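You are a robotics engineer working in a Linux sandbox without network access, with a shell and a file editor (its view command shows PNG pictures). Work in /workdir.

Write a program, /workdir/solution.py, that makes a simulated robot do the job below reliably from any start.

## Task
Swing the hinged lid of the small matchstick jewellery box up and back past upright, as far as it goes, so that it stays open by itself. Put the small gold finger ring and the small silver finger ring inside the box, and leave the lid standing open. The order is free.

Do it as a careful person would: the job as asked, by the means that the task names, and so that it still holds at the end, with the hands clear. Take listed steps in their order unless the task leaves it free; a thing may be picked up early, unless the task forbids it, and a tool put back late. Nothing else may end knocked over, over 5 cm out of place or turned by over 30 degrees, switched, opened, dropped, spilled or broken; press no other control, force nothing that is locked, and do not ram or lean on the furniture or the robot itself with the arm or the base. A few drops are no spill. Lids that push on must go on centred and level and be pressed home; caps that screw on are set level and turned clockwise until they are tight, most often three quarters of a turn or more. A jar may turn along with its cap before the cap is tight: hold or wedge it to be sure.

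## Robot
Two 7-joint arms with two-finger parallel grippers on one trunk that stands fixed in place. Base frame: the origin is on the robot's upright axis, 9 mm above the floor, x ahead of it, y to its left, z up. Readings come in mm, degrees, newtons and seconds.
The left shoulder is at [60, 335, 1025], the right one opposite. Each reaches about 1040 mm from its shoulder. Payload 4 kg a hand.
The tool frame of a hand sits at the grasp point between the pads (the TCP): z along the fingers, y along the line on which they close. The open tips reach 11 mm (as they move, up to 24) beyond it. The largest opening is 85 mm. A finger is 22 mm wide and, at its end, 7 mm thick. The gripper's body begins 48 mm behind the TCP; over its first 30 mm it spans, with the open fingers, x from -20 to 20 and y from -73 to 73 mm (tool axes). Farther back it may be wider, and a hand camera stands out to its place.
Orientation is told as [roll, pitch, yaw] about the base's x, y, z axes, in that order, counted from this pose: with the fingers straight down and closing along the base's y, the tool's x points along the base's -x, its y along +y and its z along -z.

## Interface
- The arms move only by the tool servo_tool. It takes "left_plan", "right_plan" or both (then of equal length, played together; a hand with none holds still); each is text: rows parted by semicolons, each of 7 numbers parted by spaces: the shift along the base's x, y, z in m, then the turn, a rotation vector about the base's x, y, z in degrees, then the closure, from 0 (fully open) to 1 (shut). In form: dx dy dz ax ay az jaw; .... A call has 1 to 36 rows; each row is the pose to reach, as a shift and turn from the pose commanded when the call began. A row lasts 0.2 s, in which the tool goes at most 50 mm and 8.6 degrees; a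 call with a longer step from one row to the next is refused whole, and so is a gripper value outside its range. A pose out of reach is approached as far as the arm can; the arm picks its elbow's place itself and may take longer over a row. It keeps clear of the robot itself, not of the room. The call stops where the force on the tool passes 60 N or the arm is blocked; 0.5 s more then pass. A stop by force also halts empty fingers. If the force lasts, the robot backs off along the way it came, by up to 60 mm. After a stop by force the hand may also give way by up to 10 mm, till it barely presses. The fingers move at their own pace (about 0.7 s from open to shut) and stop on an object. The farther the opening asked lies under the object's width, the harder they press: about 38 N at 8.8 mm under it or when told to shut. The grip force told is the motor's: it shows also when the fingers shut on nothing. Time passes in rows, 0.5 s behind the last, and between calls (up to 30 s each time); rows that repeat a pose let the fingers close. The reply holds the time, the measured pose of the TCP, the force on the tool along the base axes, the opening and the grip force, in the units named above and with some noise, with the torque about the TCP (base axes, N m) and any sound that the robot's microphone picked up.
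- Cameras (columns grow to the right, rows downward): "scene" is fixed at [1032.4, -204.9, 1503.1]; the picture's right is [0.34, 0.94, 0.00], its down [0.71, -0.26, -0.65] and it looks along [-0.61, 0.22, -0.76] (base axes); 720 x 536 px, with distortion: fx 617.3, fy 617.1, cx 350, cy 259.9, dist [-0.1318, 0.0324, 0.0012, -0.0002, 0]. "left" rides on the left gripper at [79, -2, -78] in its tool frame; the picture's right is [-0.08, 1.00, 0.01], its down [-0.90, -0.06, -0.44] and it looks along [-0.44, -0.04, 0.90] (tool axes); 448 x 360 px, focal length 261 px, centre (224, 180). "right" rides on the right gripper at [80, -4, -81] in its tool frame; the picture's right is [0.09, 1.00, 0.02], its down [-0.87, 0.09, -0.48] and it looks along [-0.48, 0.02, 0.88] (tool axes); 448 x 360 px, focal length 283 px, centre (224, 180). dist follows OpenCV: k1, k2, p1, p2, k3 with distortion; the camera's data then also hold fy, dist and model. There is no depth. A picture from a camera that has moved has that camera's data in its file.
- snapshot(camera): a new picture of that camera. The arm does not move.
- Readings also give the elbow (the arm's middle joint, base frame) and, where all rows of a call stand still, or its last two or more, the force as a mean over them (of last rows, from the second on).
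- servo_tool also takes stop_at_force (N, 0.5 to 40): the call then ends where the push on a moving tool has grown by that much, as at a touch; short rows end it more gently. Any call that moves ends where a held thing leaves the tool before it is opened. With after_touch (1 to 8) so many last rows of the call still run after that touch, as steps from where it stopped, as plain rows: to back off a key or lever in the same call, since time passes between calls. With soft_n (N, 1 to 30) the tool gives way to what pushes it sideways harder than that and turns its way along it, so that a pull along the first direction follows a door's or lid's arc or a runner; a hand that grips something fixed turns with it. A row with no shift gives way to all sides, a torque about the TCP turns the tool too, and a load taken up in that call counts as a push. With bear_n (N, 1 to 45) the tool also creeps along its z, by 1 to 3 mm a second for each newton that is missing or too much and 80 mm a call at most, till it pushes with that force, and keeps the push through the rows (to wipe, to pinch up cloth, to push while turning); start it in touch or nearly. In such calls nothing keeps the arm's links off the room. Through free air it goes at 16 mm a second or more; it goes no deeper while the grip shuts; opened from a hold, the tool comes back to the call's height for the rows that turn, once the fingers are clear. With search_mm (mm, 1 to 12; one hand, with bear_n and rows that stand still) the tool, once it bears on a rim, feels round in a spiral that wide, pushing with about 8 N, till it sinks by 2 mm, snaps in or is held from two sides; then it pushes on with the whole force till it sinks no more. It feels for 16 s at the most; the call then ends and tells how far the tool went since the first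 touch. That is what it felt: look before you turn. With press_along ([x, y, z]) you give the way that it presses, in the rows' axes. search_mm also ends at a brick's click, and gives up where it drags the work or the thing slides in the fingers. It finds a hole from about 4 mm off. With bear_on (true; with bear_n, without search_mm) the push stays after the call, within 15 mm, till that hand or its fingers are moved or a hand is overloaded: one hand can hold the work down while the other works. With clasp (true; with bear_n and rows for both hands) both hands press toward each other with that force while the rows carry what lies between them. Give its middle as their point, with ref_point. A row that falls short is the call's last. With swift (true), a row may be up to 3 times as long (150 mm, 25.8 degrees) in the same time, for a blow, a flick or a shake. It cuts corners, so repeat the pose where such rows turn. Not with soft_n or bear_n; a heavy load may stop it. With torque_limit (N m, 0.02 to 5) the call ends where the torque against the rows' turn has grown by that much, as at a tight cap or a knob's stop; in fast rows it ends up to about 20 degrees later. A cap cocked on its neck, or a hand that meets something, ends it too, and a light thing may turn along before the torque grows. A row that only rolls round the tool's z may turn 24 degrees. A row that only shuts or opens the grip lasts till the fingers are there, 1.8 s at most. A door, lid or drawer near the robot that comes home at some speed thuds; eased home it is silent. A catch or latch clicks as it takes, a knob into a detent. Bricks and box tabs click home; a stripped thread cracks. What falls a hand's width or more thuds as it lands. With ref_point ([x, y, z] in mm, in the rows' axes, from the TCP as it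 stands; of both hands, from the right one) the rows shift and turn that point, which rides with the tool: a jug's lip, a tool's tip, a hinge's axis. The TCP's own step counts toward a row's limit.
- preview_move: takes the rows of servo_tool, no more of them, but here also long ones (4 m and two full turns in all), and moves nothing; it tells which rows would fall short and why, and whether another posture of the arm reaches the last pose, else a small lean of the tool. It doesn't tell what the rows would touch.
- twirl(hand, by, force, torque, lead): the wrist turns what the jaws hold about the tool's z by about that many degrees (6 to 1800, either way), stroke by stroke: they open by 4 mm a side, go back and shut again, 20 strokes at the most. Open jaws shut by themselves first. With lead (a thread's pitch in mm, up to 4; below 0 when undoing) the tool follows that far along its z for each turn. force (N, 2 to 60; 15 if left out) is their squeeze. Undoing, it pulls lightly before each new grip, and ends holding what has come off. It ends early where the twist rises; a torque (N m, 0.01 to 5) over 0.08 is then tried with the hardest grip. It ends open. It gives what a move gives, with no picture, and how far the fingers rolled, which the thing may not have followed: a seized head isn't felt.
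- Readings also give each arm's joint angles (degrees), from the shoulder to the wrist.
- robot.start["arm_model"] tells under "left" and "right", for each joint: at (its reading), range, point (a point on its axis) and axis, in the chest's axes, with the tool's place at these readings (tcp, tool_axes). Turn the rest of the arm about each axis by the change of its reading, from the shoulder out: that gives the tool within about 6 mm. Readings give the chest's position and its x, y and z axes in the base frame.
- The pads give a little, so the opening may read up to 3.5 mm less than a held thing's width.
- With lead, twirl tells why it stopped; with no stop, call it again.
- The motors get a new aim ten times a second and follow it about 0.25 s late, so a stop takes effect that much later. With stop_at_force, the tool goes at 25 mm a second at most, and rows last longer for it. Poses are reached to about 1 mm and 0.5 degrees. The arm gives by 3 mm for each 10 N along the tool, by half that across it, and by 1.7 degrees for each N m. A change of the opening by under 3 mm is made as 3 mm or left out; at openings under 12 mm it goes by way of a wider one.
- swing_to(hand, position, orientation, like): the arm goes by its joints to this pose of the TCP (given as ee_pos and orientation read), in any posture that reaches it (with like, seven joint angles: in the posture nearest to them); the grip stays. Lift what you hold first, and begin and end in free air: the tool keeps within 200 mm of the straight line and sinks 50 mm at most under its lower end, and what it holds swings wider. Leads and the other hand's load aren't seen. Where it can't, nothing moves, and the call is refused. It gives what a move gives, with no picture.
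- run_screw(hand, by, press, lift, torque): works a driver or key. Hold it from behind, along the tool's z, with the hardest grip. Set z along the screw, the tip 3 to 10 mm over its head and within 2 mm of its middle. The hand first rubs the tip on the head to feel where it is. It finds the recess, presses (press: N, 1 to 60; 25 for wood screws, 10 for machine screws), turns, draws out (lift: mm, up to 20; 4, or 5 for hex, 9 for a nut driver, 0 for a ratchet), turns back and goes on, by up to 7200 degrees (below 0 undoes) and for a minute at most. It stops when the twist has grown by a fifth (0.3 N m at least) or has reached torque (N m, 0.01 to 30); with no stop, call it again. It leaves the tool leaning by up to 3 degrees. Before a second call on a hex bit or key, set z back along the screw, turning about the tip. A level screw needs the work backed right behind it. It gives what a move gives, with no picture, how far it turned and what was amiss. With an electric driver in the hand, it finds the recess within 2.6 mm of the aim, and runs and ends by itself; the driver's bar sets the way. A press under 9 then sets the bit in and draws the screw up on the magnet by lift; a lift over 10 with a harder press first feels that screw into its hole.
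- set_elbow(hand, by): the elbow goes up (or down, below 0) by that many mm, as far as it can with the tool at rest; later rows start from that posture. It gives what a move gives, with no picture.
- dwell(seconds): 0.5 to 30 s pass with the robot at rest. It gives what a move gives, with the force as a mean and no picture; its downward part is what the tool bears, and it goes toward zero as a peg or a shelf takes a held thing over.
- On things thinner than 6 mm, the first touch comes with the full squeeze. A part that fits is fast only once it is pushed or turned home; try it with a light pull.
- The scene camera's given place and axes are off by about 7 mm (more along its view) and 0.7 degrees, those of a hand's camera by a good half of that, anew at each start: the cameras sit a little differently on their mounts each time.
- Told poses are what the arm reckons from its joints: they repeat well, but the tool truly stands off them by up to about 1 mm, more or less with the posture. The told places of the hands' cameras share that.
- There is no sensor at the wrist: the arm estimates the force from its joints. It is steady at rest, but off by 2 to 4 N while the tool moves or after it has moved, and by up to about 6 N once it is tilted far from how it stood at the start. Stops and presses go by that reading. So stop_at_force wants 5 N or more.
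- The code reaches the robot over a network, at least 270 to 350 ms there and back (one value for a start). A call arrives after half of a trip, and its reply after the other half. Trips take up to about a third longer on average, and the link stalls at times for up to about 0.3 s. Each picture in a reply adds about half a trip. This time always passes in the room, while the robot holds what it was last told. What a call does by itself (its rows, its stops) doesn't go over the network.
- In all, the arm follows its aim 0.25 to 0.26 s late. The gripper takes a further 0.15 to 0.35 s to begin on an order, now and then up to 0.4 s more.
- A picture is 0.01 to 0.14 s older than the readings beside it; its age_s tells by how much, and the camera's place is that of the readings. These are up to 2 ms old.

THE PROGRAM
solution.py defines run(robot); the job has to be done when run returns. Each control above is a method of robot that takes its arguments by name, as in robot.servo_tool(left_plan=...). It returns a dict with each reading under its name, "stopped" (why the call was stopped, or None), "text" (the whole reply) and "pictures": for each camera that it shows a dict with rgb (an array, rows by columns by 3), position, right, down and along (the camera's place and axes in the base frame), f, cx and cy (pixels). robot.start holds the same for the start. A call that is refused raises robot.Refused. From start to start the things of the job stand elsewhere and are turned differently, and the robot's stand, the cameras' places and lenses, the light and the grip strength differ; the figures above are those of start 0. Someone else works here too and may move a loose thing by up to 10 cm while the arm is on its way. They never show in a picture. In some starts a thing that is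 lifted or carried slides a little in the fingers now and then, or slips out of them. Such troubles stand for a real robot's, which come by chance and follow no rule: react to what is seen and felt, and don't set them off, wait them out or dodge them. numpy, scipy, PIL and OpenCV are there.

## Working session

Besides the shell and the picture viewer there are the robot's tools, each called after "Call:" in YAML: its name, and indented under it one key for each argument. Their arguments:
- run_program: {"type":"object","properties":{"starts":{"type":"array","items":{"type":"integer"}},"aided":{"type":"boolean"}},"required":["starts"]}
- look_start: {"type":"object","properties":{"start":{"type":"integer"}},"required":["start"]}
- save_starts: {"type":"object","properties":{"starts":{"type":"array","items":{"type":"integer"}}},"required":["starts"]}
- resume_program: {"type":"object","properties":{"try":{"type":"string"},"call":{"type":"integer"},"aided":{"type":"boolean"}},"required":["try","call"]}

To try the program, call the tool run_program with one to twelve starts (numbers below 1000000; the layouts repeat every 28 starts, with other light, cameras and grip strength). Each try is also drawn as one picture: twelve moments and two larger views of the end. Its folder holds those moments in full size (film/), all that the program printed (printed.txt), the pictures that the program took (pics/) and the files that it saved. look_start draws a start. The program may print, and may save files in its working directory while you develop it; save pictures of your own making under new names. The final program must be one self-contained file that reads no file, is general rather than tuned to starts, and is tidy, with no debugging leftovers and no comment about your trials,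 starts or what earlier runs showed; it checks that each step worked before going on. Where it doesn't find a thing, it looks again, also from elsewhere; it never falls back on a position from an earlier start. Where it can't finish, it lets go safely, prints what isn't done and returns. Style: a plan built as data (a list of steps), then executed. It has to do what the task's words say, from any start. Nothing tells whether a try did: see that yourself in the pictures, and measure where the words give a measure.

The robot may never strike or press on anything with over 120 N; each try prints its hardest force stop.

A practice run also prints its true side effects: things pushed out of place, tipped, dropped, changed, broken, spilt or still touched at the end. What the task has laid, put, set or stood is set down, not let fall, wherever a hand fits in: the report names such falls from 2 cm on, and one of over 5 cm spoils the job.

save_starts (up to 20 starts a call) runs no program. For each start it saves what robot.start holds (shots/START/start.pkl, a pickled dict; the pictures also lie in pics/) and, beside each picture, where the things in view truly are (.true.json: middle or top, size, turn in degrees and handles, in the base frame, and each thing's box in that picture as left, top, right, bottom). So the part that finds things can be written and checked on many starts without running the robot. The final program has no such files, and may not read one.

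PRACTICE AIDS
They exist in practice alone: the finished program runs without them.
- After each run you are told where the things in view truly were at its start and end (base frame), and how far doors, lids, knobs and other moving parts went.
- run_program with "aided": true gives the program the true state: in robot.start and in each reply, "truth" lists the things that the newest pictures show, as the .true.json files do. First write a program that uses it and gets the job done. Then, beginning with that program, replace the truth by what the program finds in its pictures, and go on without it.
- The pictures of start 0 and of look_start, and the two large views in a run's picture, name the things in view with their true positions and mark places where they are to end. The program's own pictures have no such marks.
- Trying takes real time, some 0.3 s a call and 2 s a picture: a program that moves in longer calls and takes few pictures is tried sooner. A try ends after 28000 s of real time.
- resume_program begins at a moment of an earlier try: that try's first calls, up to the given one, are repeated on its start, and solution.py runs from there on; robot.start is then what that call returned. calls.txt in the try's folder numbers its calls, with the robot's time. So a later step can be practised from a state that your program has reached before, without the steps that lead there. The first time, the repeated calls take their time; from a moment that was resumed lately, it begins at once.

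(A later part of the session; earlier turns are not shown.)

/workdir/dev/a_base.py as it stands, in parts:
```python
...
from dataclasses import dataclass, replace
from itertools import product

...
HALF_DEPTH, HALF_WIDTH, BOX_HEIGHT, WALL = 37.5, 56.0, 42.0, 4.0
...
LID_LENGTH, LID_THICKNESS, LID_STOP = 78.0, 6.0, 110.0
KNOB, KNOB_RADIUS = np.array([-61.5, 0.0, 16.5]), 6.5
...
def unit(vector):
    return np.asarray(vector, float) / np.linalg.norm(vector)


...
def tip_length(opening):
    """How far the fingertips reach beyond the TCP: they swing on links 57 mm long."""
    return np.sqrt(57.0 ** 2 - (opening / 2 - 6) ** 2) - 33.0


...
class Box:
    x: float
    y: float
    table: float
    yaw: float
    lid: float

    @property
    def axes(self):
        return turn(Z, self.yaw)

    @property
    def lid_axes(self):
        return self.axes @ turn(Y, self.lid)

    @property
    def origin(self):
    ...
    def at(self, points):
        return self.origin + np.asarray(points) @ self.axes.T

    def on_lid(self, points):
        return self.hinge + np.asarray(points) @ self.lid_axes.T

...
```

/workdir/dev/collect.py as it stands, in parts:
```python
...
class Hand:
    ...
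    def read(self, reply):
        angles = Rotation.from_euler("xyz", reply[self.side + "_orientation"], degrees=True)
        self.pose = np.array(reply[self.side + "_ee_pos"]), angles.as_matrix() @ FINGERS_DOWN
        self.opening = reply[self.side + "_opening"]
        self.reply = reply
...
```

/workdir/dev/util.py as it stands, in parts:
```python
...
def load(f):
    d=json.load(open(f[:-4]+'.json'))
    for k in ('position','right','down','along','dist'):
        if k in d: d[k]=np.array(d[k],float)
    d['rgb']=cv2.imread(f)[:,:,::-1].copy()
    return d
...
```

Call:
run_program:
  starts: [3,4,5,6,7,8,9,10,11,12,13]
  aided: true

```text
start 3: the program ran to its end; ended at 175 s after 110 calls; force stops 0; side effects: none; picture: runs/008_start3/film.png
truly, at the start (base frame, mm): jewellery box lid middle [696.0, 56.0, 798.0], turned to -0.0 degrees (shut 0.0, open 110.0); gold ring middle [738.0, 289.0, 754.0], turned 82.0 degrees; silver ring middle [671.0, -236.0, 754.0], turned -41.0 degrees; bangle middle [644.0, 353.0, 754.0], turned -85.0 degrees; matchstick jewellery box middle [697.0, 56.0, 773.0], turned -85.0 degrees; glue brush middle [873.0, -83.0, 756.0], turned 46.0 degrees; varnish brush middle [877.0, -161.0, 758.0], turned 23.0 degrees
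truly, at the end (base frame, mm): jewellery box lid middle [756.0, 62.0, 830.0], turned to 110.0 degrees (shut 0.0, open 110.0); gold ring middle [700.0, 72.0, 758.0], turned 78.0 degrees; jewellery box top [703.0, 56.0, 756.0], turned -84.0 degrees; silver ring middle [702.0, 39.0, 758.0], turned -14.0 degrees; bangle middle [644.0, 353.0, 754.0], turned -85.0 degrees; matchstick jewellery box middle [703.0, 56.0, 773.0], turned -84.0 degrees
truly, parts that move: jewellery box lid turns from 0 (shut) to 110 (open) degrees: -0 at the start, -0 to 110 on the way, 110 at the end; tweezer leg turns from 0 (shut) to 4 (open) degrees: -0 at the start, -0 to -0 on the way, -0 at the end

start 4: the program ran to its end; ended at 157 s after 108 calls; force stops 0; side effects: none; picture: runs/008_start4/film.png
truly, at the start (base frame, mm): jewellery box lid middle [686.0, -46.0, 800.0], turned to -0.0 degrees (shut 0.0, open 110.0); gold ring middle [546.0, 17.0, 756.0], turned -20.0 degrees; silver ring middle [625.0, -426.0, 757.0], turned -75.0 degrees; bangle middle [663.0, 255.0, 757.0], turned -91.0 degrees; matchstick jewellery box middle [688.0, -46.0, 776.0], turned -91.0 degrees
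truly, at the end (base frame, mm): jewellery box lid middle [742.0, -46.0, 833.0], turned to 110.0 degrees (shut 0.0, open 110.0); gold ring middle [687.0, -28.0, 760.0], turned -20.0 degrees; jewellery box top [688.0, -44.0, 759.0], turned -92.0 degrees; silver ring middle [686.0, -60.0, 761.0], turned -38.0 degrees; matchstick jewellery box middle [688.0, -44.0, 776.0], turned -92.0 degrees
truly, parts that move: jewellery box lid turns from 0 (shut) to 110 (open) degrees: -0 at the start, -0 to 110 on the way, 110 at the end; tweezer leg turns from 0 (shut) to 4 (open) degrees: -0 at the start, -0 to -0 on the way, -0 at the end

start 5: the program ran to its end; ended at 167 s after 109 calls; force stops 0; side effects: none; picture: runs/008_start5/film.png
truly, at the start (base frame, mm): jewellery box lid middle [695.0, 41.0, 812.0], turned to -0.0 degrees (shut 0.0, open 110.0); gold ring middle [655.0, 257.0, 768.0], turned 171.0 degrees; silver ring middle [772.0, -85.0, 768.0], turned -89.0 degrees
truly, at the end (base frame, mm): jewellery box lid middle [752.0, 41.0, 845.0], turned to 110.0 degrees (shut 0.0, open 110.0); gold ring middle [696.0, 54.0, 772.0], turned 146.0 degrees; jewellery box top [699.0, 39.0, 771.0], turned -88.0 degrees; silver ring middle [706.0, 22.0, 772.0], turned 39.0 degrees; bangle middle [667.0, 341.0, 769.0], turned -90.0 degrees; matchstick jewellery box middle [699.0, 39.0, 788.0], turned -88.0 degrees
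truly, parts that move: jewellery box lid turns from 0 (shut) to 110 (open) degrees: -0 at the start, -0 to 110 on the way, 110 at the end; tweezer leg turns from 0 (shut) to 4 (open) degrees: -0 at the start, -0 to -0 on the way, -0 at the end

start 6: the program ran to its end; ended at 178 s after 125 calls; force stops 1, the hardest at 60 N; side effects: casket tipped; casket was pushed out of place; picture: runs/008_start6/film.png
truly, at the start (base frame, mm): jewellery box lid middle [668.0, 14.0, 809.0], turned to -0.0 degrees (shut 0.0, open 110.0); gold ring middle [735.0, 78.0, 765.0], turned -166.0 degrees; silver ring middle [612.0, -150.0, 765.0], turned 157.0 degrees; bangle middle [634.0, 313.0, 765.0], turned -89.0 degrees; matchstick jewellery box middle [670.0, 14.0, 784.0], turned -89.0 degrees; match middle [789.0, 376.0, 765.0], turned -115.0 degrees
truly, at the end (base frame, mm): jewellery box lid middle [774.0, 4.0, 775.0], turned to 84.4 degrees (shut 0.0, open 110.0); jewellery box top [693.0, -7.0, 801.0], turned -82.0 degrees; silver ring middle [678.0, -22.0, 765.0], turned 177.0 degrees; matchstick jewellery box middle [710.0, -5.0, 803.0], turned -82.0 degrees; card strip middle [874.0, 99.0, 764.0], its own corners [[838.0, 113.0, 764.0], [843.0, 76.0, 764.0], [911.0, 86.0, 764.0], [905.0, 122.0, 764.0]], 100% lying open; matchstick gable middle [898.0, 47.0, 765.0], turned -89.0 degrees; long matchstick panel middle [860.0, 179.0, 766.0], turned -89.0 degrees; glue brush middle [887.0, -111.0, 767.0], turned -20.0 degrees; bangle middle [634.0, 313.0, 765.0], turned -89.0 degrees; varnish brush middle [839.0, -225.0, 769.0], turned 24.0 degrees; pencil middle [1037.0, -4.0, 767.0], turned -114.0 degrees; paint brush middle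 [835.0, -283.0, 768.0], turned 11.0 degrees
truly, parts that move: jewellery box lid turns from 0 (shut) to 110 (open) degrees: -0 at the start, -0 to 110 on the way, 84.4 at the end; tweezer leg turns from 0 (shut) to 4 (open) degrees: -0 at the start, -0 to -0 on the way, -0 at the end

start 7: the program ran to its end; ended at 171 s after 127 calls; force stops 0; side effects: none; picture: runs/008_start7/film.png
truly, at the start (base frame, mm): jewellery box lid middle [681.0, 64.0, 809.0], turned to -0.0 degrees (shut 0.0, open 110.0); gold ring middle [578.0, 183.0, 765.0], turned -41.0 degrees; silver ring middle [612.0, -296.0, 765.0], turned 48.0 degrees; matchstick jewellery box middle [683.0, 64.0, 785.0], turned -84.0 degrees; bangle middle [622.0, 360.0, 766.0], turned -84.0 degrees
truly, at the end (base frame, mm): jewellery box lid middle [738.0, 70.0, 842.0], turned to 110.0 degrees (shut 0.0, open 110.0); gold ring middle [681.0, 81.0, 769.0], turned -49.0 degrees; jewellery box top [684.0, 64.0, 768.0], turned -84.0 degrees; silver ring middle [685.0, 46.0, 769.0], turned 77.0 degrees; bangle middle [622.0, 360.0, 766.0], turned -84.0 degrees; matchstick jewellery box middle [684.0, 64.0, 785.0], turned -84.0 degrees
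truly, parts that move: jewellery box lid turns from 0 (shut) to 110 (open) degrees: -0 at the start, -0 to 110 on the way, 110 at the end; tweezer leg turns from 0 (shut) to 4 (open) degrees: -0 at the start, -0 to -0 on the way, -0 at the end

start 8: the program ran to its end; ended at 149 s after 109 calls; force stops 0; side effects: none; picture: runs/008_start8/film.png
truly, at the start (base frame, mm): jewellery box lid middle [694.0, 91.0, 815.0], turned to -0.0 degrees (shut 0.0, open 110.0); gold ring middle [740.0, 278.0, 771.0], turned 50.0 degrees; silver ring middle [653.0, -150.0, 771.0], turned -61.0 degrees; bangle middle [636.0, 387.0, 771.0], turned -84.0 degrees; matchstick jewellery box middle [695.0, 91.0, 790.0], turned -84.0 degrees
truly, at the end (base frame, mm): jewellery box lid middle [749.0, 97.0, 847.0], turned to 110.0 degrees (shut 0.0, open 110.0); gold ring middle [693.0, 110.0, 775.0], turned 38.0 degrees; jewellery box top [696.0, 92.0, 773.0], turned -84.0 degrees; silver ring middle [695.0, 75.0, 775.0], turned -40.0 degrees; bangle middle [636.0, 387.0, 771.0], turned -84.0 degrees; matchstick jewellery box middle [696.0, 92.0, 790.0], turned -84.0 degrees
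truly, parts that move: jewellery box lid turns from 0 (shut) to 110 (open) degrees: -0 at the start, -0 to 110 on the way, 110 at the end; tweezer leg turns from 0 (shut) to 4 (open) degrees: -0 at the start, -0 to -0 on the way, -0 at the end

start 9: the program ran to its end; ended at 160 s after 109 calls; force stops 0; side effects: none; picture: runs/008_start9/film.png
truly, at the start (base frame, mm): jewellery box lid middle [663.0, -53.0, 800.0], turned to -0.0 degrees (shut 0.0, open 110.0); gold ring middle [564.0, 129.0, 756.0], turned 70.0 degrees; silver ring middle [689.0, -427.0, 757.0], turned -79.0 degrees; bangle middle [645.0, 247.0, 757.0], turned -92.0 degrees; matchstick jewellery box middle [665.0, -54.0, 776.0], turned -92.0 degrees
truly, at the end (base frame, mm): jewellery box lid middle [721.0, -54.0, 833.0], turned to 110.0 degrees (shut 0.0, open 110.0); gold ring middle [667.0, -36.0, 760.0], turned 61.0 degrees; jewellery box top [667.0, -52.0, 759.0], turned -92.0 degrees; silver ring middle [665.0, -71.0, 761.0], turned -38.0 degrees; bangle middle [645.0, 247.0, 757.0], turned -92.0 degrees; matchstick jewellery box middle [667.0, -52.0, 776.0], turned -92.0 degrees
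truly, parts that move: jewellery box lid turns from 0 (shut) to 110 (open) degrees: -0 at the start, -0 to 110 on the way, 110 at the end; tweezer leg turns from 0 (shut) to 4 (open) degrees: -0 at the start, -0 to -0 on the way, -0 at the end

start 10: the program ran to its end; ended at 154 s after 109 calls; force stops 0; side effects: none; picture: runs/008_start10/film.png
truly, at the start (base frame, mm): jewellery box lid middle [700.0, 70.0, 801.0], turned to -0.0 degrees (shut 0.0, open 110.0); gold ring middle [569.0, 278.0, 757.0], turned -74.0 degrees; jewellery box top [701.0, 70.0, 760.0], turned -87.0 degrees; silver ring middle [762.0, -254.0, 758.0], turned 67.0 degrees; matchstick jewellery box middle [701.0, 70.0, 777.0], turned -87.0 degrees
truly, at the end (base frame, mm): jewellery box lid middle [755.0, 73.0, 834.0], turned to 110.0 degrees (shut 0.0, open 110.0); gold ring middle [698.0, 86.0, 761.0], turned -105.0 degrees; jewellery box top [702.0, 69.0, 760.0], turned -86.0 degrees; silver ring middle [701.0, 52.0, 762.0], turned 105.0 degrees; bangle middle [658.0, 368.0, 758.0], turned -87.0 degrees; matchstick jewellery box middle [702.0, 69.0, 777.0], turned -86.0 degrees
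truly, parts that move: jewellery box lid turns from 0 (shut) to 110 (open) degrees: -0 at the start, -0 to 110 on the way, 110 at the end; spray bottle trigger turns from 0 (shut) to 20 (open) degrees: -0 at the start, -0 to -0 on the way, -0 at the end

start 11: the program ran to its end; ended at 148 s after 108 calls; force stops 0; side effects: none; picture: runs/008_start11/film.png
truly, at the start (base frame, mm): jewellery box lid middle [694.0, 64.0, 805.0], turned to -0.0 degrees (shut 0.0, open 110.0); gold ring middle [587.0, 297.0, 761.0], turned 142.0 degrees; silver ring middle [664.0, -166.0, 761.0], turned 131.0 degrees; bangle middle [644.0, 361.0, 762.0], turned -86.0 degrees; matchstick jewellery box middle [696.0, 64.0, 781.0], turned -86.0 degrees; match middle [756.0, 435.0, 761.0], turned -57.0 degrees; match middle [781.0, 420.0, 761.0], turned -51.0 degrees; match middle [800.0, 398.0, 761.0], turned -20.0 degrees
truly, at the end (base frame, mm): jewellery box lid middle [750.0, 69.0, 838.0], turned to 110.0 degrees (shut 0.0, open 110.0); gold ring middle [694.0, 81.0, 765.0], turned 119.0 degrees; jewellery box top [697.0, 64.0, 763.0], turned -85.0 degrees; bangle middle [644.0, 361.0, 762.0], turned -86.0 degrees; matchstick jewellery box middle [697.0, 64.0, 781.0], turned -85.0 degrees
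truly, parts that move: jewellery box lid turns from 0 (shut) to 110 (open) degrees: -0 at the start, -0 to 110 on the way, 110 at the end

start 12: the program ran to its end; ended at 149 s after 110 calls; force stops 0; side effects: none; picture: runs/008_start12/film.png
truly, at the start (base frame, mm): jewellery box lid middle [698.0, 23.0, 798.0], turned to -0.0 degrees (shut 0.0, open 110.0); gold ring middle [723.0, 421.0, 754.0], turned 41.0 degrees; silver ring middle [717.0, -114.0, 754.0], turned 29.0 degrees; matchstick jewellery box middle [700.0, 23.0, 773.0], turned -87.0 degrees; bangle middle [656.0, 321.0, 754.0], turned -87.0 degrees
truly, at the end (base frame, mm): jewellery box lid middle [755.0, 26.0, 831.0], turned to 110.0 degrees (shut 0.0, open 110.0); gold ring middle [699.0, 40.0, 758.0], turned 5.0 degrees; jewellery box top [702.0, 23.0, 756.0], turned -86.0 degrees; silver ring middle [701.0, 6.0, 758.0], turned 40.0 degrees; bangle middle [656.0, 321.0, 754.0], turned -87.0 degrees
truly, parts that move: jewellery box lid turns from 0 (shut) to 110 (open) degrees: -0 at the start, -0 to 110 on the way, 110 at the end

start 13: the program ran to its end; ended at 162 s after 108 calls; force stops 0; side effects: none; picture: runs/008_start13/film.png
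truly, at the start (base frame, mm): jewellery box lid middle [682.0, 65.0, 803.0], turned to -0.0 degrees (shut 0.0, open 110.0); gold ring middle [580.0, 273.0, 759.0], turned -33.0 degrees; jewellery box top [684.0, 65.0, 762.0], turned -84.0 degrees; silver ring middle [595.0, -155.0, 760.0], turned 162.0 degrees; bangle middle [621.0, 360.0, 760.0], turned -84.0 degrees; matchstick jewellery box middle [684.0, 65.0, 779.0], turned -84.0 degrees
truly, at the end (base frame, mm): jewellery box lid middle [738.0, 71.0, 836.0], turned to 110.0 degrees (shut 0.0, open 110.0); gold ring middle [681.0, 82.0, 763.0], turned -52.0 degrees; jewellery box top [685.0, 65.0, 762.0], turned -83.0 degrees; silver ring middle [684.0, 48.0, 764.0], turned -178.0 degrees; bangle middle [621.0, 360.0, 760.0], turned -84.0 degrees; matchstick jewellery box middle [685.0, 65.0, 779.0], turned -83.0 degrees
truly, parts that move: jewellery box lid turns from 0 (shut) to 110 (open) degrees: -0 at the start, -0 to 110 on the way, 110 at the end
```

```bash
cd /workdir; for s in 3 4 5 6 7 8 9 10 11 12 13; do echo "== $s"; grep -A1 "MISS" runs/008_start$s/printed.txt | grep -v '^--' | cut -c1-170 | grep -v "^$" | head -8; grep -h "CHANGE\|REFUSED\|grasp\|stopped in" runs/008_start$s/printed.txt | grep -v "changed by as much" | sed 's/np.float64//g; s/\.0\b//g' | cut -c1-230; done; python3 -c "
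import pickle
for s in range(3,14):
  L=pickle.load(open(f'runs/008_start{s}/log.pkl','rb'))
  e=[e for e in L if e['tag']=='lifted'][0]; l=e['truth']['jewellery box lid']; l0=L[0]['truth']['jewellery box lid']
  print(s,[a-b for a,b in zip(l['pivot'],l0['pivot'])],l['now'], L[-1]['truth']['silver ring']['centre'])
"
```

```text
== 3
   CHANGE lifted matchstick jewellery box [697, 56, 773] -86 -> [703, 56, 776] -86 4
REFUSED it found no way there; nothing moved
grasp (0, 30, 0, (99.1901743973528))
grasp (0, 30, 0, (99.1901743973528))
grasp (0, 30, 0, (161.11571004598466))
grasp (0, 30, 0, (161.11571004598466))
== 4
grasp (0, 30, 0, (84.42980812023154))
grasp (0, 30, 0, (84.42980812023154))
grasp (0, 30, 0, (261.66512503281166))
grasp (0, 30, 0, (261.66512503281166))
== 5
grasp (0, 30, 0, (93.42757041409179))
grasp (0, 30, 0, (93.42757041409179))
grasp (23, 150, -15, (21.38778534168911))
grasp (23, 150, -15, (21.38778534168911))
   CHANGE check silver silver ring [705, 22, 777] 42 -> [706, 22, 772] 39 0
== 6
left 84.5 [740.4  78.6 841.7] 33.5 [15, 70, -32, 30, 33, 80, 140] [0.4, -1.6, 5.0] MISS  
0.0, 1.0]]
left 86.8 [736.7  74.4 795.6] 35.6 [14, 72, -32, 34, 33, 74, 139] [0.4, -3.8, 12.6] MISS  
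3, -0.0001, 1.0]]
left 105.2 [743.8  79.8 782.5] 44.5 [15, 73, -29, 32, 32, 74, 140] [-6.5, 8.5, 29.1] MISS  
[-0.001, 0.0001, 1.0]]
left 113.9 [746.3  78.4 777.8] 46.3 [14, 73, -29, 35, 32, 71, 139] [-4.0, 1.0, 12.9] MISS  
0.0, 1.0]]
grasp ((56.93837882775173), 30, 5, (-2.9845947069379313))
   CHANGE near gold matchstick jewellery box [671, 14, 784] -88 -> [703, 14, 803] -74 82
grasp ((56.93837882775173), 30, 5, (-2.9845947069379313))
   CHANGE low gold matchstick jewellery box [703, 14, 803] -74 -> [702, 18, 809] -74 82
   CHANGE gripped gold matchstick jewellery box [702, 18, 809] -74 -> [700, 24, 813] -76 80
grasp ((56.95950006537688), 30, 5, (-2.9898750163442194))
   CHANGE near gold matchstick jewellery box [702, 13, 803] -77 -> [702, 16, 808] -77 82
grasp ((56.95950006537688), 30, 5, (-2.9898750163442194))
   CHANGE low gold gold ring [738, 76, 765] -165 -> [740, 70, 765] -172 0
   CHANGE gripped gold gold ring [740, 70, 765] -172 -> [741, 65, 765] 179 2
   CHANGE gripped gold matchstick jewellery box [703, 17, 811] -78 -> [706, 13, 810] -77 81
grasp ((56.75011705808805), 30, 5, (-2.9375292645220124))
grasp ((56.75011705808805), 30, 5, (-2.9375292645220124))
left 126.9 [748.   63.5 788.8] 32.5 [17, 73, -27, 30, 30, 74, 140] [-1.1, 1.2, 3.7]  stopped in row 3 (left hand): the force on the tool passed its limit at 60 N (the readings are from after the stop); the commanded pose is now th
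   CHANGE low gold matchstick jewellery box [705, 6, 803] -75 -> [705, 14, 809] -79 82
   CHANGE gripped gold gold ring [744, 64, 765] 179 -> [748, 51, 766] 175 9
   CHANGE gripped gold matchstick jewellery box [705, 14, 809] -79 -> [705, 6, 811] -83 82
   CHANGE before silver matchstick jewellery box [691, -2, 812] -83 -> [691, -6, 803] -85 83
grasp (0, 30, 0, (29.49002836350174))
grasp (0, 30, 0, (29.49002836350174))
== 7
grasp (0, 30, 0, (35.36173086824787))
grasp (0, 30, 0, (35.36173086824787))
grasp (0, 30, 0, (231.2505808089477))
grasp (0, 30, 0, (231.2505808089477))
right 130.2 [632.1 -75.2 853.6] 16 [10, 52, -32, 70, 34, 60, 129] [0.1, -0.1, -0.1]  stopped in row 6 (right hand): the held thing left the tool; the commanded pose is now the measured one 
grasp (0, 30, 0, (54.557505891112555))
grasp (0, 30, 0, (54.557505891112555))
== 8
grasp (0, 30, 0, (51.48585203437061))
grasp (0, 30, 0, (51.48585203437061))
left 100 [686.3 108.1 807.6] 13.9 [9, 58, -30, 67, 39, 55, 128] [-0.9, -0.9, 1.6]  stopped in row 4 (left hand): the held thing left the tool; the commanded pose is now the measured one 
grasp (0, 30, 0, (112.68493101880954))
grasp (0, 30, 0, (112.68493101880954))
== 9
grasp (0, 30, 0, (74.40126978385035))
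grasp (0, 30, 0, (74.40126978385035))
grasp (0, 30, 0, (238.4817246973672))
grasp (0, 30, 0, (238.4817246973672))
== 10
grasp (0, 30, 0, (111.11432262982245))
grasp (0, 30, 0, (111.11432262982245))
grasp (0, 30, 0, (199.45873254426513))
grasp (0, 30, 0, (199.45873254426513))
== 11
grasp (0, 30, 0, (123.27730909930689))
grasp (0, 30, 0, (123.27730909930689))
grasp (0, 30, 0, (101.17822459519304))
grasp (0, 30, 0, (101.17822459519304))
== 12
grasp (0, 30, 0, (267.0519370091507))
grasp (0, 30, 0, (267.0519370091507))
grasp (0, 30, 0, (19.014126413579042))
grasp (0, 30, 0, (19.014126413579042))
== 13
grasp (0, 30, 0, (100.45034884271338))
grasp (0, 30, 0, (100.45034884271338))
grasp (0, 30, 0, (101.09129857519734))
grasp (0, 30, 0, (101.09129857519734))
3 [4.0, 0.0, 5.0] 35.2 [702.0, 39.0, 758.0]
4 [0.0, 1.0, 2.0] 38.7 [686.0, -60.0, 761.0]
5 [2.0, -1.0, 2.0] 36.9 [706.0, 22.0, 772.0]
6 [2.0, 1.0, 1.0] 37.6 [678.0, -22.0, 765.0]
7 [2.0, 0.0, 2.0] 36.9 [685.0, 46.0, 769.0]
8 [1.0, 1.0, 1.0] 37.7 [695.0, 75.0, 775.0]
9 [2.0, 0.0, 1.0] 36.9 [665.0, -71.0, 761.0]
10 [1.0, 0.0, 3.0] 37.6 [701.0, 52.0, 762.0]
11 [1.0, 1.0, 1.0] 38.0 [696.0, 47.0, 765.0]
12 [1.0, 1.0, 2.0] 38.3 [701.0, 6.0, 758.0]
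13 [0.0, -1.0, 1.0] 38.7 [684.0, 48.0, 764.0]
```

```bash
cd /workdir && cat > dev/data.py <<'E'
import pickle,glob
def logs(pat='runs/00[78]_start*'):
    out={}
    for d in glob.glob(pat):
        out[int(d.split('start')[1])]=pickle.load(open(d+'/log.pkl','rb'))
    return dict(sorted(out.items()))
E
cat > dev/t1.py <<'E'
exec(open('dev/a_base.py').read()); exec(open('dev/data.py').read())
L=logs(); tiles=[]
for s,tag in ((3,'survey34'),(9,'survey'),(11,'survey12')):
    e=[e for e in L[s] if e['tag']==tag][0]; d=e['pic']; p,R=e['pose']; w=e['opening']
    x0,y0,k=(125,170,7) if w<50 else (20,170,7)
    im=cv2.resize(d['rgb'][y0:y0+150,x0:x0+200,::-1],None,fx=k,fy=k,interpolation=cv2.INTER_CUBIC)
    im=(255*(im/255.)**0.6).astype(np.uint8)
    def pr(P):
        q=(p+np.array(P)@R.T-d['position'])@np.array([d['right'],d['down'],d['along']]).T
        u=q[:,:2]/q[:,2:]*d['f']+[d['cx'],d['cy']]
        return ((u-[x0,y0])*k).astype(np.int32)
    t=tip_length(w)
    for sg in(1,-1):
        cv2.polylines(im,[pr([(11,sg*w/2,t),(11,sg*(w/2+7),t),(11,sg*(w/2+7),t-37.5),(11,sg*w/2,t-37.5)]),pr([(11,sg*w/2,t),(-11,sg*w/2,t),(-11,sg*w/2,t-37.5),(11,sg*w/2,t-37.5)])],True,(0,255,0),1)
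    tiles.append(cv2.resize(im,None,fx=.5,fy=.5,interpolation=cv2.INTER_AREA))
cv2.imwrite('dev/m0.png',np.hstack(tiles[:2]))
for s in L:
  for e in L[s]:
    if e['tag']=='survey':
        d=e['pic']; p,R=e['pose']; print(s,e['cam'],((d['position']-p)@R).round(0),(d['along']@R).round(2),(d['right']@R).round(2),d['f'],end=' | ')
  print()
E
python3 dev/t1.py
```

```text
1 left [ 79.   2. -78.] [-0.43  0.05  0.9 ] [ 0.11  0.99 -0.  ] 271.4 | 1 right [ 84.   2. -82.] [-0.38 -0.04  0.92] [-0.    1.    0.04] 241.3 | 
2 left [ 81.   1. -84.] [-0.39 -0.04  0.92] [-0.    1.    0.04] 271.4 | 2 right [ 85.  -6. -84.] [-0.47  0.05  0.88] [-0.03  1.   -0.08] 277.7 | 
3 left [ 83.   2. -83.] [-0.47 -0.    0.88] [0.07 1.   0.04] 280.2 | 3 right [ 84.   3. -80.] [-0.49 -0.04  0.87] [0.01 1.   0.06] 269.7 | 
4 left [ 76.   3. -81.] [-0.48  0.02  0.88] [-0.06  1.   -0.05] 254.7 | 4 right [ 78.  -6. -82.] [-0.44  0.03  0.9 ] [-0.03  1.   -0.05] 259.5 | 
5 left [ 85.  -2. -83.] [-0.49  0.06  0.87] [ 0.07  1.   -0.03] 246.7 | 5 right [ 79.   4. -80.] [-0.43  0.05  0.9 ] [-0.05  1.   -0.07] 277.1 | 
6 left [ 81.   4. -78.] [-0.43  0.01  0.9 ] [-0.02  1.   -0.02] 250.9 | 6 right [ 81.  -6. -83.] [-0.43  0.04  0.9 ] [ 0.03  1.   -0.04] 286.8 | 
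7 left [ 81.   3. -78.] [-0.41 -0.04  0.91] [0.   1.   0.04] 258.2 | 7 right [ 82.  -3. -83.] [-0.5   0.05  0.86] [-0.    1.   -0.06] 262.6 | 
8 left [ 78.   0. -82.] [-0.42  0.02  0.91] [-0.07  1.   -0.05] 283.7 | 8 right [ 75.  -1. -81.] [-0.36  0.05  0.93] [ 0.09  1.   -0.02] 261.7 | 
9 left [ 77.  -2. -79.] [-0.45  0.07  0.89] [ 0.03  1.   -0.06] 300.1 | 9 right [ 82.  -6. -82.] [-0.46 -0.03  0.89] [-0.03  1.    0.02] 261.6 | 
10 left [ 79.  -3. -80.] [-0.46  0.01  0.89] [0.07 1.   0.02] 274.0 | 10 right [ 82.  -2. -81.] [-0.38 -0.05  0.92] [0.03 1.   0.06] 279.9 | 
11 left [ 83.   2. -84.] [-0.46  0.    0.89] [-0.03  1.   -0.02] 273.1 | 11 right [ 83.  -7. -81.] [-0.37  0.07  0.93] [-0.01  1.   -0.08] 297.4 | 
12 left [ 75.   3. -80.] [-0.44  0.04  0.9 ] [-0.06  0.99 -0.08] 237.9 | 12 right [ 83.   3. -79.] [-0.49 -0.01  0.87] [0.02 1.   0.03] 295.1 | 
13 left [ 84.  -3. -81.] [-0.5   0.07  0.86] [-0.01  1.   -0.08] 242.2 | 13 right [ 80.  -4. -85.] [-0.39  0.03  0.92] [ 0.04  1.   -0.01] 267.7 | 
```

View /workdir/dev/m0.png

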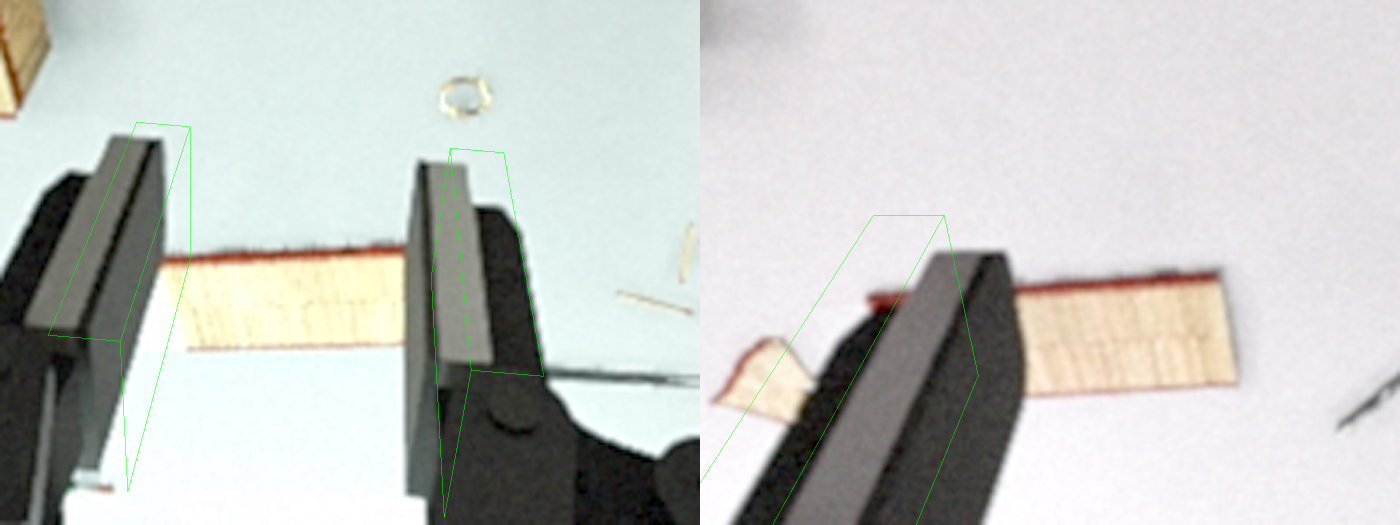

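```bash
cd /workdir && cat > dev/b_see.py <<'E'


# ---------------------------------------------------------------- pictures

def ramp(values, low, high):
    return np.clip((values - low) / (high - low), 0, 1)


def blur(image, sigma):
    return cv2.GaussianBlur(image, (0, 0), sigma)


def sample(image, pixels):
    return ndimage.map_coordinates(image, [pixels[..., 1], pixels[..., 0]], order=1, mode="nearest")


def colour_cast(rgb):
    """The tint of the brighter half of a picture, which mostly shows the grey table and floor."""
    pixels = rgb.reshape(-1, 3).astype(np.float32) + 1
    level = pixels.mean(axis=1, keepdims=True)
    usable = (level[:, 0] >= np.percentile(level, 40)) & (level[:, 0] <= np.percentile(level, 90))
    return np.median((pixels / level)[usable], axis=0)


class View:
    """A white-balanced picture and its camera, moved by a correction (shift and turn)."""

    def __init__(self, picture, cast=1.0, correction=np.zeros(6)):
        told_axes = np.column_stack([picture["right"], picture["down"], picture["along"]])
        self.position = picture["position"] + told_axes @ correction[:3]
        self.axes = told_axes @ Rotation.from_rotvec(correction[3:], degrees=True).as_matrix()
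        self.focal = np.array([picture["f"], picture.get("fy", picture["f"])])
        self.centre = np.array([picture["cx"], picture["cy"]]) - 0.5
        self.distortion = np.array(picture.get("dist", np.zeros(5)), float)
        self.raw, self.cast = picture["rgb"], np.float32(cast)
        self.size = np.array(self.raw.shape[1::-1])

    @cached_property
    def rgb(self):
        return self.raw.astype(np.float32) / self.cast

    @cached_property
    def grey(self):
        return self.rgb.mean(axis=2)

    @cached_property
    def materials(self):
        """Per pixel: how much like matchsticks it is, how much like their heads, how well lit."""
        red, green, blue = cv2.split(blur(self.rgb, 0.6))
        warmth = (red - blue) / (red + blue + 12)
        nearby = cv2.dilate(blur(warmth, 1), np.ones((5, 5)))
        matches = ramp(warmth / np.clip(nearby, 0.2, 0.4), 0.25, 0.75)
        heads = ramp((red - green) / (red + green + 12), 0.22, 0.42)
        return cv2.merge([matches, heads, ramp(red, 15, 40)])

    def project(self, points):
        local = (np.asarray(points) - self.position) @ self.axes
        x, y = np.moveaxis(local[..., :2] / np.maximum(local[..., 2:], 5), -1, 0)
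        k1, k2, p1, p2, k3 = self.distortion
        r2 = x * x + y * y
        radial = 1 + r2 * (k1 + r2 * (k2 + r2 * k3))
        bent = [x * radial + 2 * p1 * x * y + p2 * (r2 + 2 * x * x),
                y * radial + 2 * p2 * x * y + p1 * (r2 + 2 * y * y)]
        return np.stack(bent, axis=-1) * self.focal + self.centre

    def shows(self, points, margin=0):
        pixels = self.project(points)
        return np.all((pixels >= margin) & (pixels < self.size - 1 - margin), axis=-1)

    def point_at_height(self, pixel, height):
        bent = ((np.asarray(pixel, float) - self.centre) / self.focal).reshape(1, 1, 2)
        ray = self.axes @ [*cv2.undistortPoints(bent, np.eye(3), self.distortion).ravel(), 1]
        return self.position + ray * (height - self.position[2]) / ray[2]

    def pixels_per_mm(self, point):
        return self.focal[0] / max((point - self.position) @ self.axes[:, 2], 5)


# ---------------------------------------------------------------- calibrating a hand's camera

def pad_outline(opening):
    """Points on the outline that the pads show to the hand's camera, and the ways outward."""
    pad, tip = opening / 2, tip_length(opening)
    edges = [((11, pad + 1.5, tip + PAD[0]), (11, pad + 5.5, tip + PAD[0]), Z),
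             ((11, pad + 7 + PAD[1], tip - 3), (11, pad + 7 + PAD[1], tip - 6), Y),
             ((6, pad + PAD[2], tip + PAD[3]), (-6, pad + PAD[2], tip + PAD[3]), -Y),
             ((-11 + PAD[4], pad + PAD[2], tip - 7), (-11 + PAD[4], pad + PAD[2] + PAD[5], tip - 28), -Y)]
    rows = np.array([(point, unit(np.subtract(end, start)), outward)
                     for start, end, outward in edges for point in np.linspace(start, end, 6)])
    return np.concatenate([rows, rows * [1, -1, 1]]).transpose(1, 0, 2)


def outline_pixels(shot, correction):
    """Where the pads' outline should be in a shot (picture, pose, opening), and its normals."""
    picture, (position, axes), opening = shot
    view = View(picture, correction=correction)
    points, along, outward = pad_outline(opening) @ axes.T
    pixels = view.project(position + points)
    normals = (view.project(position + points + along) - pixels)[:, ::-1] * [1, -1]
    facing = np.sum(normals * (view.project(position + points + outward) - pixels), axis=1)
    return pixels, normals * (np.sign(facing) / np.linalg.norm(normals, axis=1))[:, None]


def calibrate_on_pads(shots):
    """The correction of a hand's camera that lays the pads' outline on their edges in the shots.

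    Also gives the share of the outline that then fits.
    """
    greys = [View(shot[0]).grey for shot in shots]
    smooth = [blur(np.log(grey + 20), 1.5) for grey in greys]

    def contrast(correction):
        total = 0
        for shot, image in zip(shots, smooth):
            pixels, normals = outline_pixels(shot, correction)
            steps = sample(image, pixels + 3 * normals) - sample(image, pixels - 3 * normals)
            total += np.minimum(steps, 0.6).sum()
        return total

    def nearest_edges(shot, grey, correction, reach):
        pixels, normals = outline_pixels(shot, correction)
        offsets = np.arange(-reach, reach + 0.01, 0.1)
        profiles = sample(grey, pixels[:, None] + offsets[:, None] * normals[:, None])
        rise = ndimage.gaussian_filter1d(profiles, 8, axis=1, order=1, mode="nearest")
        return pixels + offsets[rise.argmax(axis=1), None] * normals

    def misses(correction, edges):
        found = [np.sum((pixels - edge) * normals, axis=1) for edge, (pixels, normals)
                 in zip(edges, (outline_pixels(shot, correction) for shot in shots))]
        return np.concatenate(found)

    shifts = np.arange(-14, 15, 2.0)
    correction = max((np.array([x, y, z, 0, 0, 0]) for x, y, z
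                      in product(shifts, shifts, (-8, -4, 0, 4, 8))), key=contrast)
    for reach in (7, 4, 3):
        edges = [nearest_edges(*pair, correction, reach) for pair in zip(shots, greys)]
        correction = least_squares(
            lambda c: np.concatenate([np.tanh(misses(c, edges) * 3 / reach) * reach / 3,
                                      c / [4, 4, 4, PRI, PRI, PRI]]), correction).x
    return correction, np.mean(np.abs(misses(correction, edges)) < 1)


# ---------------------------------------------------------------- seeing the box

PLAIN, WOOD, HEADS, UNSURE = (0, 0, 255), (255, 0, 255), (255, 255, 255), (0, 0, 0)


def face(axis, sign, low, high, material):
    """The side of the block from low to high that looks along sign * axis."""
    corners = np.array([low, low, high, high], float)
    corners[[1, 3], (axis + 1) % 3] = corners[[3, 1], (axis + 1) % 3]
    corners[:, axis] = high[axis] if sign > 0 else low[axis]
    return corners, sign * np.eye(3)[axis], material


def sides(low, high, material):
    return [face(axis, sign, low, high, material) for axis, sign in product((0, 1), (-1, 1))]


def body_faces():
    """The faces of the box without its lid, in the order in which they cover each other."""
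    d, w, h = HALF_DEPTH, HALF_WIDTH, BOX_HEIGHT
    low, high = (WALL - d, WALL - w, WALL), (d - WALL, w - WALL, h)
    return [face(2, 1, (-d, -w, 0), (d, w, h), HEADS),
            face(2, 1, (RIM - d, RIM - w, 0), (d - RIM, w - RIM, h), PLAIN),
            face(2, 1, np.add(low, 2), (high[0] - 2, high[1] - 2, h), UNSURE),
            *sides((-d, -w, 0), (d, w, h), WOOD),
            *sides((-d, -w, h - HEAD), (d, w, h), HEADS),
            face(0, 1, (0, 8 - w, h - 10), (d, w - 8, h), UNSURE)]


def lid_faces():
    low, high = (-LID_LENGTH, -LW, 0), (0, LW, LID_THICKNESS)
    front_strip = low, (HEAD - LID_LENGTH, *high[1:])
    back_strip = (-HEAD, *low[1:]), high
    return [*(face(axis, sign, low, high, WOOD) for axis, sign in product((1, 2), (-1, 1))),
            *(face(0, sign, low, high, HEADS) for sign in (-1, 1)),
            *(face(2, sign, *front_strip, HEADS) for sign in (-1, 1)),
            face(2, 1, *back_strip, HEADS)]


PAD, PRI, RIM, HEAD, LW = np.zeros(6), 0.15, 3.0, 4.5, 56.0
BODY_FACES, LID_FACES = body_faces(), lid_faces()


def draw_box(view, box, corner, size, scale):
    """The materials that the box would show in a window of the view, drawn at a scale."""
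    canvas = np.empty((size[1] * 3, size[0] * 3, 3), np.uint8)
    canvas[:] = PLAIN

    def on_canvas(points):
        pixels = (view.project(points) - corner + 0.5) * scale * 3 - 0.5
        return np.round(np.clip(pixels, -1e4, 1e4) * 16).astype(np.int32)

    def draw(faces, place, axes):
        corners = place(np.array([entry[0] for entry in faces]))
        for (_, normal, material), quad, pixels in zip(faces, corners, on_canvas(corners)):
            if (view.position - quad[0]) @ axes @ normal > 0:
                cv2.fillConvexPoly(canvas, pixels, material, shift=4)

    parts = [(BODY_FACES, box.at, box.axes), (LID_FACES, box.on_lid, box.lid_axes)]
    sees_top = (view.position - box.hinge) @ box.lid_axes[:, 2] > 0
    for part in parts if sees_top else []:
        draw(*part)
    knob = box.on_lid(KNOB)
    radius = KNOB_RADIUS * view.pixels_per_mm(knob) * scale * 3
    cv2.circle(canvas, on_canvas(knob).tolist(), int(radius * 16), HEADS, -1, shift=4)
    for part in [] if sees_top else parts[::-1]:
        draw(*part)
    return cv2.resize(canvas, size, interpolation=cv2.INTER_AREA).astype(np.float32) / 255


class BoxWindow:
    """The part of a view around a guessed box, in which drawn boxes are held against it."""

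    def __init__(self, view, box, mm_per_pixel):
        self.view = view
        outline = view.project(np.vstack([
            box.at(list(product((-HALF_DEPTH, HALF_DEPTH), (-HALF_WIDTH, HALF_WIDTH),
                                (0, BOX_HEIGHT)))),
            box.on_lid([(-LID_LENGTH, y, LID_THICKNESS) for y in (-HALF_WIDTH, HALF_WIDTH)])]))
        stride = max(1.0, mm_per_pixel * view.pixels_per_mm(box.at([0, 0, BOX_HEIGHT])))
        self.corner = np.clip(outline.min(axis=0) - 9 * stride, 0, view.size - 4 * stride)
        far_corner = np.clip(outline.max(axis=0) + 9 * stride, self.corner + 4 * stride, view.size)
        self.size = tuple(np.ceil((far_corner - self.corner) / stride).astype(int).tolist())
        self.scale = 1 / stride
        shrink = np.column_stack([np.eye(2) * self.scale, (0.5 - self.corner) * self.scale - 0.5])
        self.seen = cv2.warpAffine(blur(view.materials, 0.35 * stride), shrink, self.size)

    def layers(self, box):
        drawn = draw_box(self.view, box, self.corner, self.size, self.scale)
        lit = self.seen[..., 2:]
        return drawn[..., :2] * lit, self.seen[..., :2] * drawn[..., 2:] * lit

    def difference(self, box):
        drawn, seen = self.layers(box)
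        return (blur(drawn - seen, 1.2) * [1, 1.5]).ravel()

    def agreement(self, box):
        """From 0 to 1: how well the drawn and the seen wood and match heads overlap."""
        drawn, seen = (blur(layer, 1.2) for layer in self.layers(box))
        both, either = np.minimum(drawn, seen), np.maximum(drawn, seen)
        return float(np.mean(both.sum(axis=(0, 1)) / (either.sum(axis=(0, 1)) + 10)))


def fit_box(views, box, free, levels=(5, 2.5, 1)):
    """Adjusts the named fields of the box to the views, coarse to fine; gives it and its score."""
    for mm_per_pixel in levels:
        windows = [BoxWindow(view, box, mm_per_pixel) for view in views]

        def shifted(change):
            return replace(box, **{name: getattr(box, name) + d for name, d in zip(free, change)})

        def difference(change):
            return np.concatenate([window.difference(shifted(change)) for window in windows])

        nudges = np.eye(len(free)) * 0.6 * mm_per_pixel
        for _ in range(6):
            slopes = np.array([difference(nudge) - difference(-nudge) for nudge in nudges]) / 2
            steps = np.linalg.solve(slopes @ slopes.T + 0.02 * np.eye(len(free)),
                                    -slopes @ difference(np.zeros(len(free))))
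            box = shifted(np.clip(1.3 * steps, -4, 4) @ nudges)
            if np.abs(steps).max() < 0.12:
                break
    return box, np.mean([BoxWindow(view, box, 1.5).agreement(box) for view in views])
E
sed -i 's/^from itertools import product/from functools import cached_property\nfrom itertools import product/' dev/a_base.py
python3 - <<'E'
s=open('/workdir/dev/a_base.py').read()
s=s.replace("    @property\n","    @cached_property\n")
open('/workdir/dev/a_base.py','w').write(s)
E
cat >> dev/data.py <<'E'
def tbox(e):
    l=e['truth']['jewellery box lid']; yaw=np.degrees(np.arctan2(-l['axis'][0],l['axis'][1]))
    b=e['truth'].get('matchstick jewellery box')
    if b and abs(b['yaw']+90-yaw)<1: yaw=0.7*yaw+0.3*(b['yaw']+90)
    bx=Box(0,0,0,yaw,l['now'])
    ps=[np.array(l['pivot'])-bx.hinge, np.array(l['handles'][0])-bx.on_lid([-61.5,0,14]), np.array(l['centre'])-bx.on_lid([-39,0,3])]
    return Box(*np.mean(ps,axis=0),yaw,l['now'])
np.set_printoptions(precision=2,suppress=True,linewidth=200)
E
cat > dev/pre.py <<'E'
import time
for f in ('a_base','b_see','data'): exec(open(f'dev/{f}.py').read())
E
cat > dev/t2.py <<'E'
exec(open('dev/pre.py').read())
L=logs(); C={}
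for s in L:
  for cam in ('left','right'):
    es=[e for e in L[s] if e['tag'].startswith('survey') and e['cam']==cam]
    t=time.time(); c,q=calibrate_on_pads([(e['pic'],e['pose'],e['opening']) for e in es])
    C[s,cam]=c,colour_cast(es[0]['pic']['rgb'])
    if s<5: print(s,cam,c,round(q,2),round(time.time()-t,1))
  C[s,'scene']=np.zeros(6),colour_cast(L[s][0]['pic']['rgb'])
A=np.array([v[0] for k,v in C.items() if k[1]!='scene']); print(A.mean(0),A.std(0))
pickle.dump(C,open('dev/cal.pkl','wb'))
for s in L:
  o=''
  for tag in ('top','pre'):
    e=[e for e in L[s] if e['tag']==tag][0]; tb=tbox(e); c,cast=C[s,e['cam']]
    t=time.time(); b,q=fit_box([View(e['pic'],cast,c)],replace(tb,x=tb.x+12,y=tb.y-10,table=760,yaw=0),('x','y','table','yaw'))
    o+=f" {tag} {np.append(b.origin-tb.origin,b.yaw-tb.yaw)} {q:.2f} {time.time()-t:.1f}s"
  print(s,o)
E
python3 dev/t2.py
```

```text
1 left [-2.71 -0.24 -1.35  0.02 -0.02 -0.08] 0.76 1.3
1 right [-1.14 -2.16 -2.52  0.02 -0.02 -0.06] 0.78 1.3
2 left [ 4.07 -2.97  2.32  0.02  0.04  0.06] 0.79 1.3
2 right [1.47 0.76 2.54 0.01 0.02 0.09] 0.75 1.2
3 left [ 4.14 -2.   -4.17  0.02  0.01 -0.  ] 0.76 1.6
3 right [ 4.91 -5.18  4.27  0.07 -0.   -0.13] 0.81 1.3
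4 left [ -3.76  -1.43 -10.27   0.03  -0.02   0.07] 0.77 1.2
4 right [-0.05 -3.35  4.23  0.    0.05  0.09] 0.77 1.3
[ 0.7  -2.44  0.34  0.02  0.01  0.03] [2.65 2.01 5.12 0.02 0.02 0.07]
1  top [ 0.07  0.43 -8.16 -0.37] 0.89 0.1s pre [ 4.55 -2.96 -5.98 -0.37] 0.87 0.1s
2  top [-1.39 -0.69 -5.25  0.19] 0.90 0.1s pre [ 2.07 -0.02 -5.25  0.41] 0.86 0.1s
3  top [-1.78  0.11 -5.75 -0.23] 0.89 0.1s pre [ 1.62  0.23 -5.42 -0.41] 0.89 0.1s
4  top [ 0.44 -1.24 -6.19  0.16] 0.89 0.1s pre [ 3.72 -0.12 -5.18  0.4 ] 0.85 0.1s
5  top [ 0.4   0.42 -7.04  0.24] 0.83 0.1s pre [ 5.12  1.07 -6.28  0.25] 0.86 0.1s
6  top [ 0.85 -0.14 -6.8  -0.  ] 0.89 0.1s pre [ 5.14 -0.8  -5.03 -0.02] 0.88 0.1s
7  top [ 0.83  0.25 -5.96  0.16] 0.89 0.1s pre [ 4.19 -0.62 -4.67  0.18] 0.89 0.1s
8  top [ 0.31 -0.42 -5.34 -0.31] 0.91 0.1s pre [ 3.2  -0.22 -3.94 -0.38] 0.89 0.1s
9  top [ 0.3   0.11 -3.51 -0.09] 0.89 0.1s pre [ 3.55  0.88 -2.77 -0.03] 0.87 0.1s
10  top [ 0.24 -1.08 -4.83 -0.02] 0.90 0.1s pre [ 2.51 -1.25 -3.09 -0.04] 0.85 0.1s
11  top [ 0.86  0.48 -6.71  0.27] 0.90 0.1s pre [ 3.   -0.02 -4.87  0.06] 0.89 0.1s
12  top [ 0.37 -0.28 -5.05 -0.12] 0.86 0.1s pre [ 1.89 -0.39 -4.52 -0.54] 0.83 0.1s
13  top [ 0.68 -0.06 -5.36 -0.05] 0.89 0.1s pre [ 3.65 -0.41 -3.46 -0.37] 0.84 0.1s
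```

```bash
cd /workdir && cat > dev/t3.py <<'E'
exec(open('dev/pre.py').read())
L=logs(); C=pickle.load(open('dev/cal.pkl','rb'))
res={}
for s in L:
  for e in L[s]:
    if e['tag'].startswith('survey'):
        shot=(e['pic'],e['pose'],e['opening']); px,n=outline_pixels(shot,C[s,e['cam']][0])
        off=np.arange(-5,5.01,.1); pr=sample(View(e['pic']).grey,px[:,None]+off[:,None]*n[:,None])
        res.setdefault(e['tag'],[]).append(off[ndimage.gaussian_filter1d(pr,8,axis=1,order=1,mode='nearest').argmax(1)])
np.set_printoptions(precision=1)
for k,v in res.items():
    m=np.median(v,0); print(k); print(m[:24]); print(m[24:])
rows=[]
for s,tag in ((1,'top'),(5,'pre'),(10,'check gold')):
    e=[e for e in L[s] if e['tag']==tag][0]; tb=tbox(e); c,cast=C[s,e['cam']]
    v=View(e['pic'],cast,c); b,q=fit_box([v],tb,('x','y','table','yaw'))
    d=draw_box(v,b,np.zeros(2),(448,360),1); m=v.materials
    u=v.project(b.at([0,0,30])).astype(int); sl=np.s_[max(0,u[1]-75):max(0,u[1]-75)+150,u[0]-115:u[0]+115]
    cmp=lambda k:np.dstack([d[...,k],m[...,k],m[...,k]])*255
    rows.append(np.hstack([x[sl] for x in (v.raw[...,::-1],cmp(0),cmp(1))]))
cv2.imwrite('dev/m0.png',cv2.resize(np.vstack(rows).astype(np.uint8),None,fx=2,fy=2,interpolation=cv2.INTER_NEAREST))
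E
python3 dev/t3.py
```

```text
survey
[-0.2 -0.4 -0.1 -0.1 -0.1 -0.1  0.9  0.9  0.8  0.8  0.9  0.8  0.8  0.7  0.7  0.7  0.7  0.2 -2.  -2.1 -2.2 -2.  -2.2 -2.2]
[-0.4 -0.5 -0.4 -0.3 -0.3 -0.2  0.2  0.2  0.2  0.2  0.2  0.2  1.5  1.3  1.4  1.4  1.3  0.9 -1.4 -1.4 -1.4 -1.4 -1.4 -1.4]
survey34
[-0.2 -0.   0.1  0.1  0.1  0.  -0.3 -0.3 -0.3 -0.2 -0.2 -0.3  0.2  0.1  0.1  0.2  0.2 -0.  -0.9 -0.9 -1.  -1.1 -0.9 -1. ]
[-0.2 -0.1 -0.  -0.  -0.  -0.  -0.2 -0.2 -0.2 -0.3 -0.2 -0.2  0.1  0.1  0.1  0.1  0.1 -0.1 -1.  -1.  -1.  -0.9 -1.  -1. ]
survey12
[-0.   0.1  0.1  0.1  0.1  0.1 -0.7 -0.8 -0.8 -0.8 -0.8 -0.8 -0.3 -0.4 -0.3 -0.3 -0.2 -0.3 -0.7 -0.7 -0.8 -0.7 -0.8 -0.8]
[-0.1 -0.   0.  -0.  -0.  -0.  -0.7 -0.7 -0.7 -0.6 -0.7 -0.6 -0.4 -0.4 -0.4 -0.3 -0.2 -0.3 -0.5 -0.6 -0.6 -0.7 -0.7 -0.8]
```

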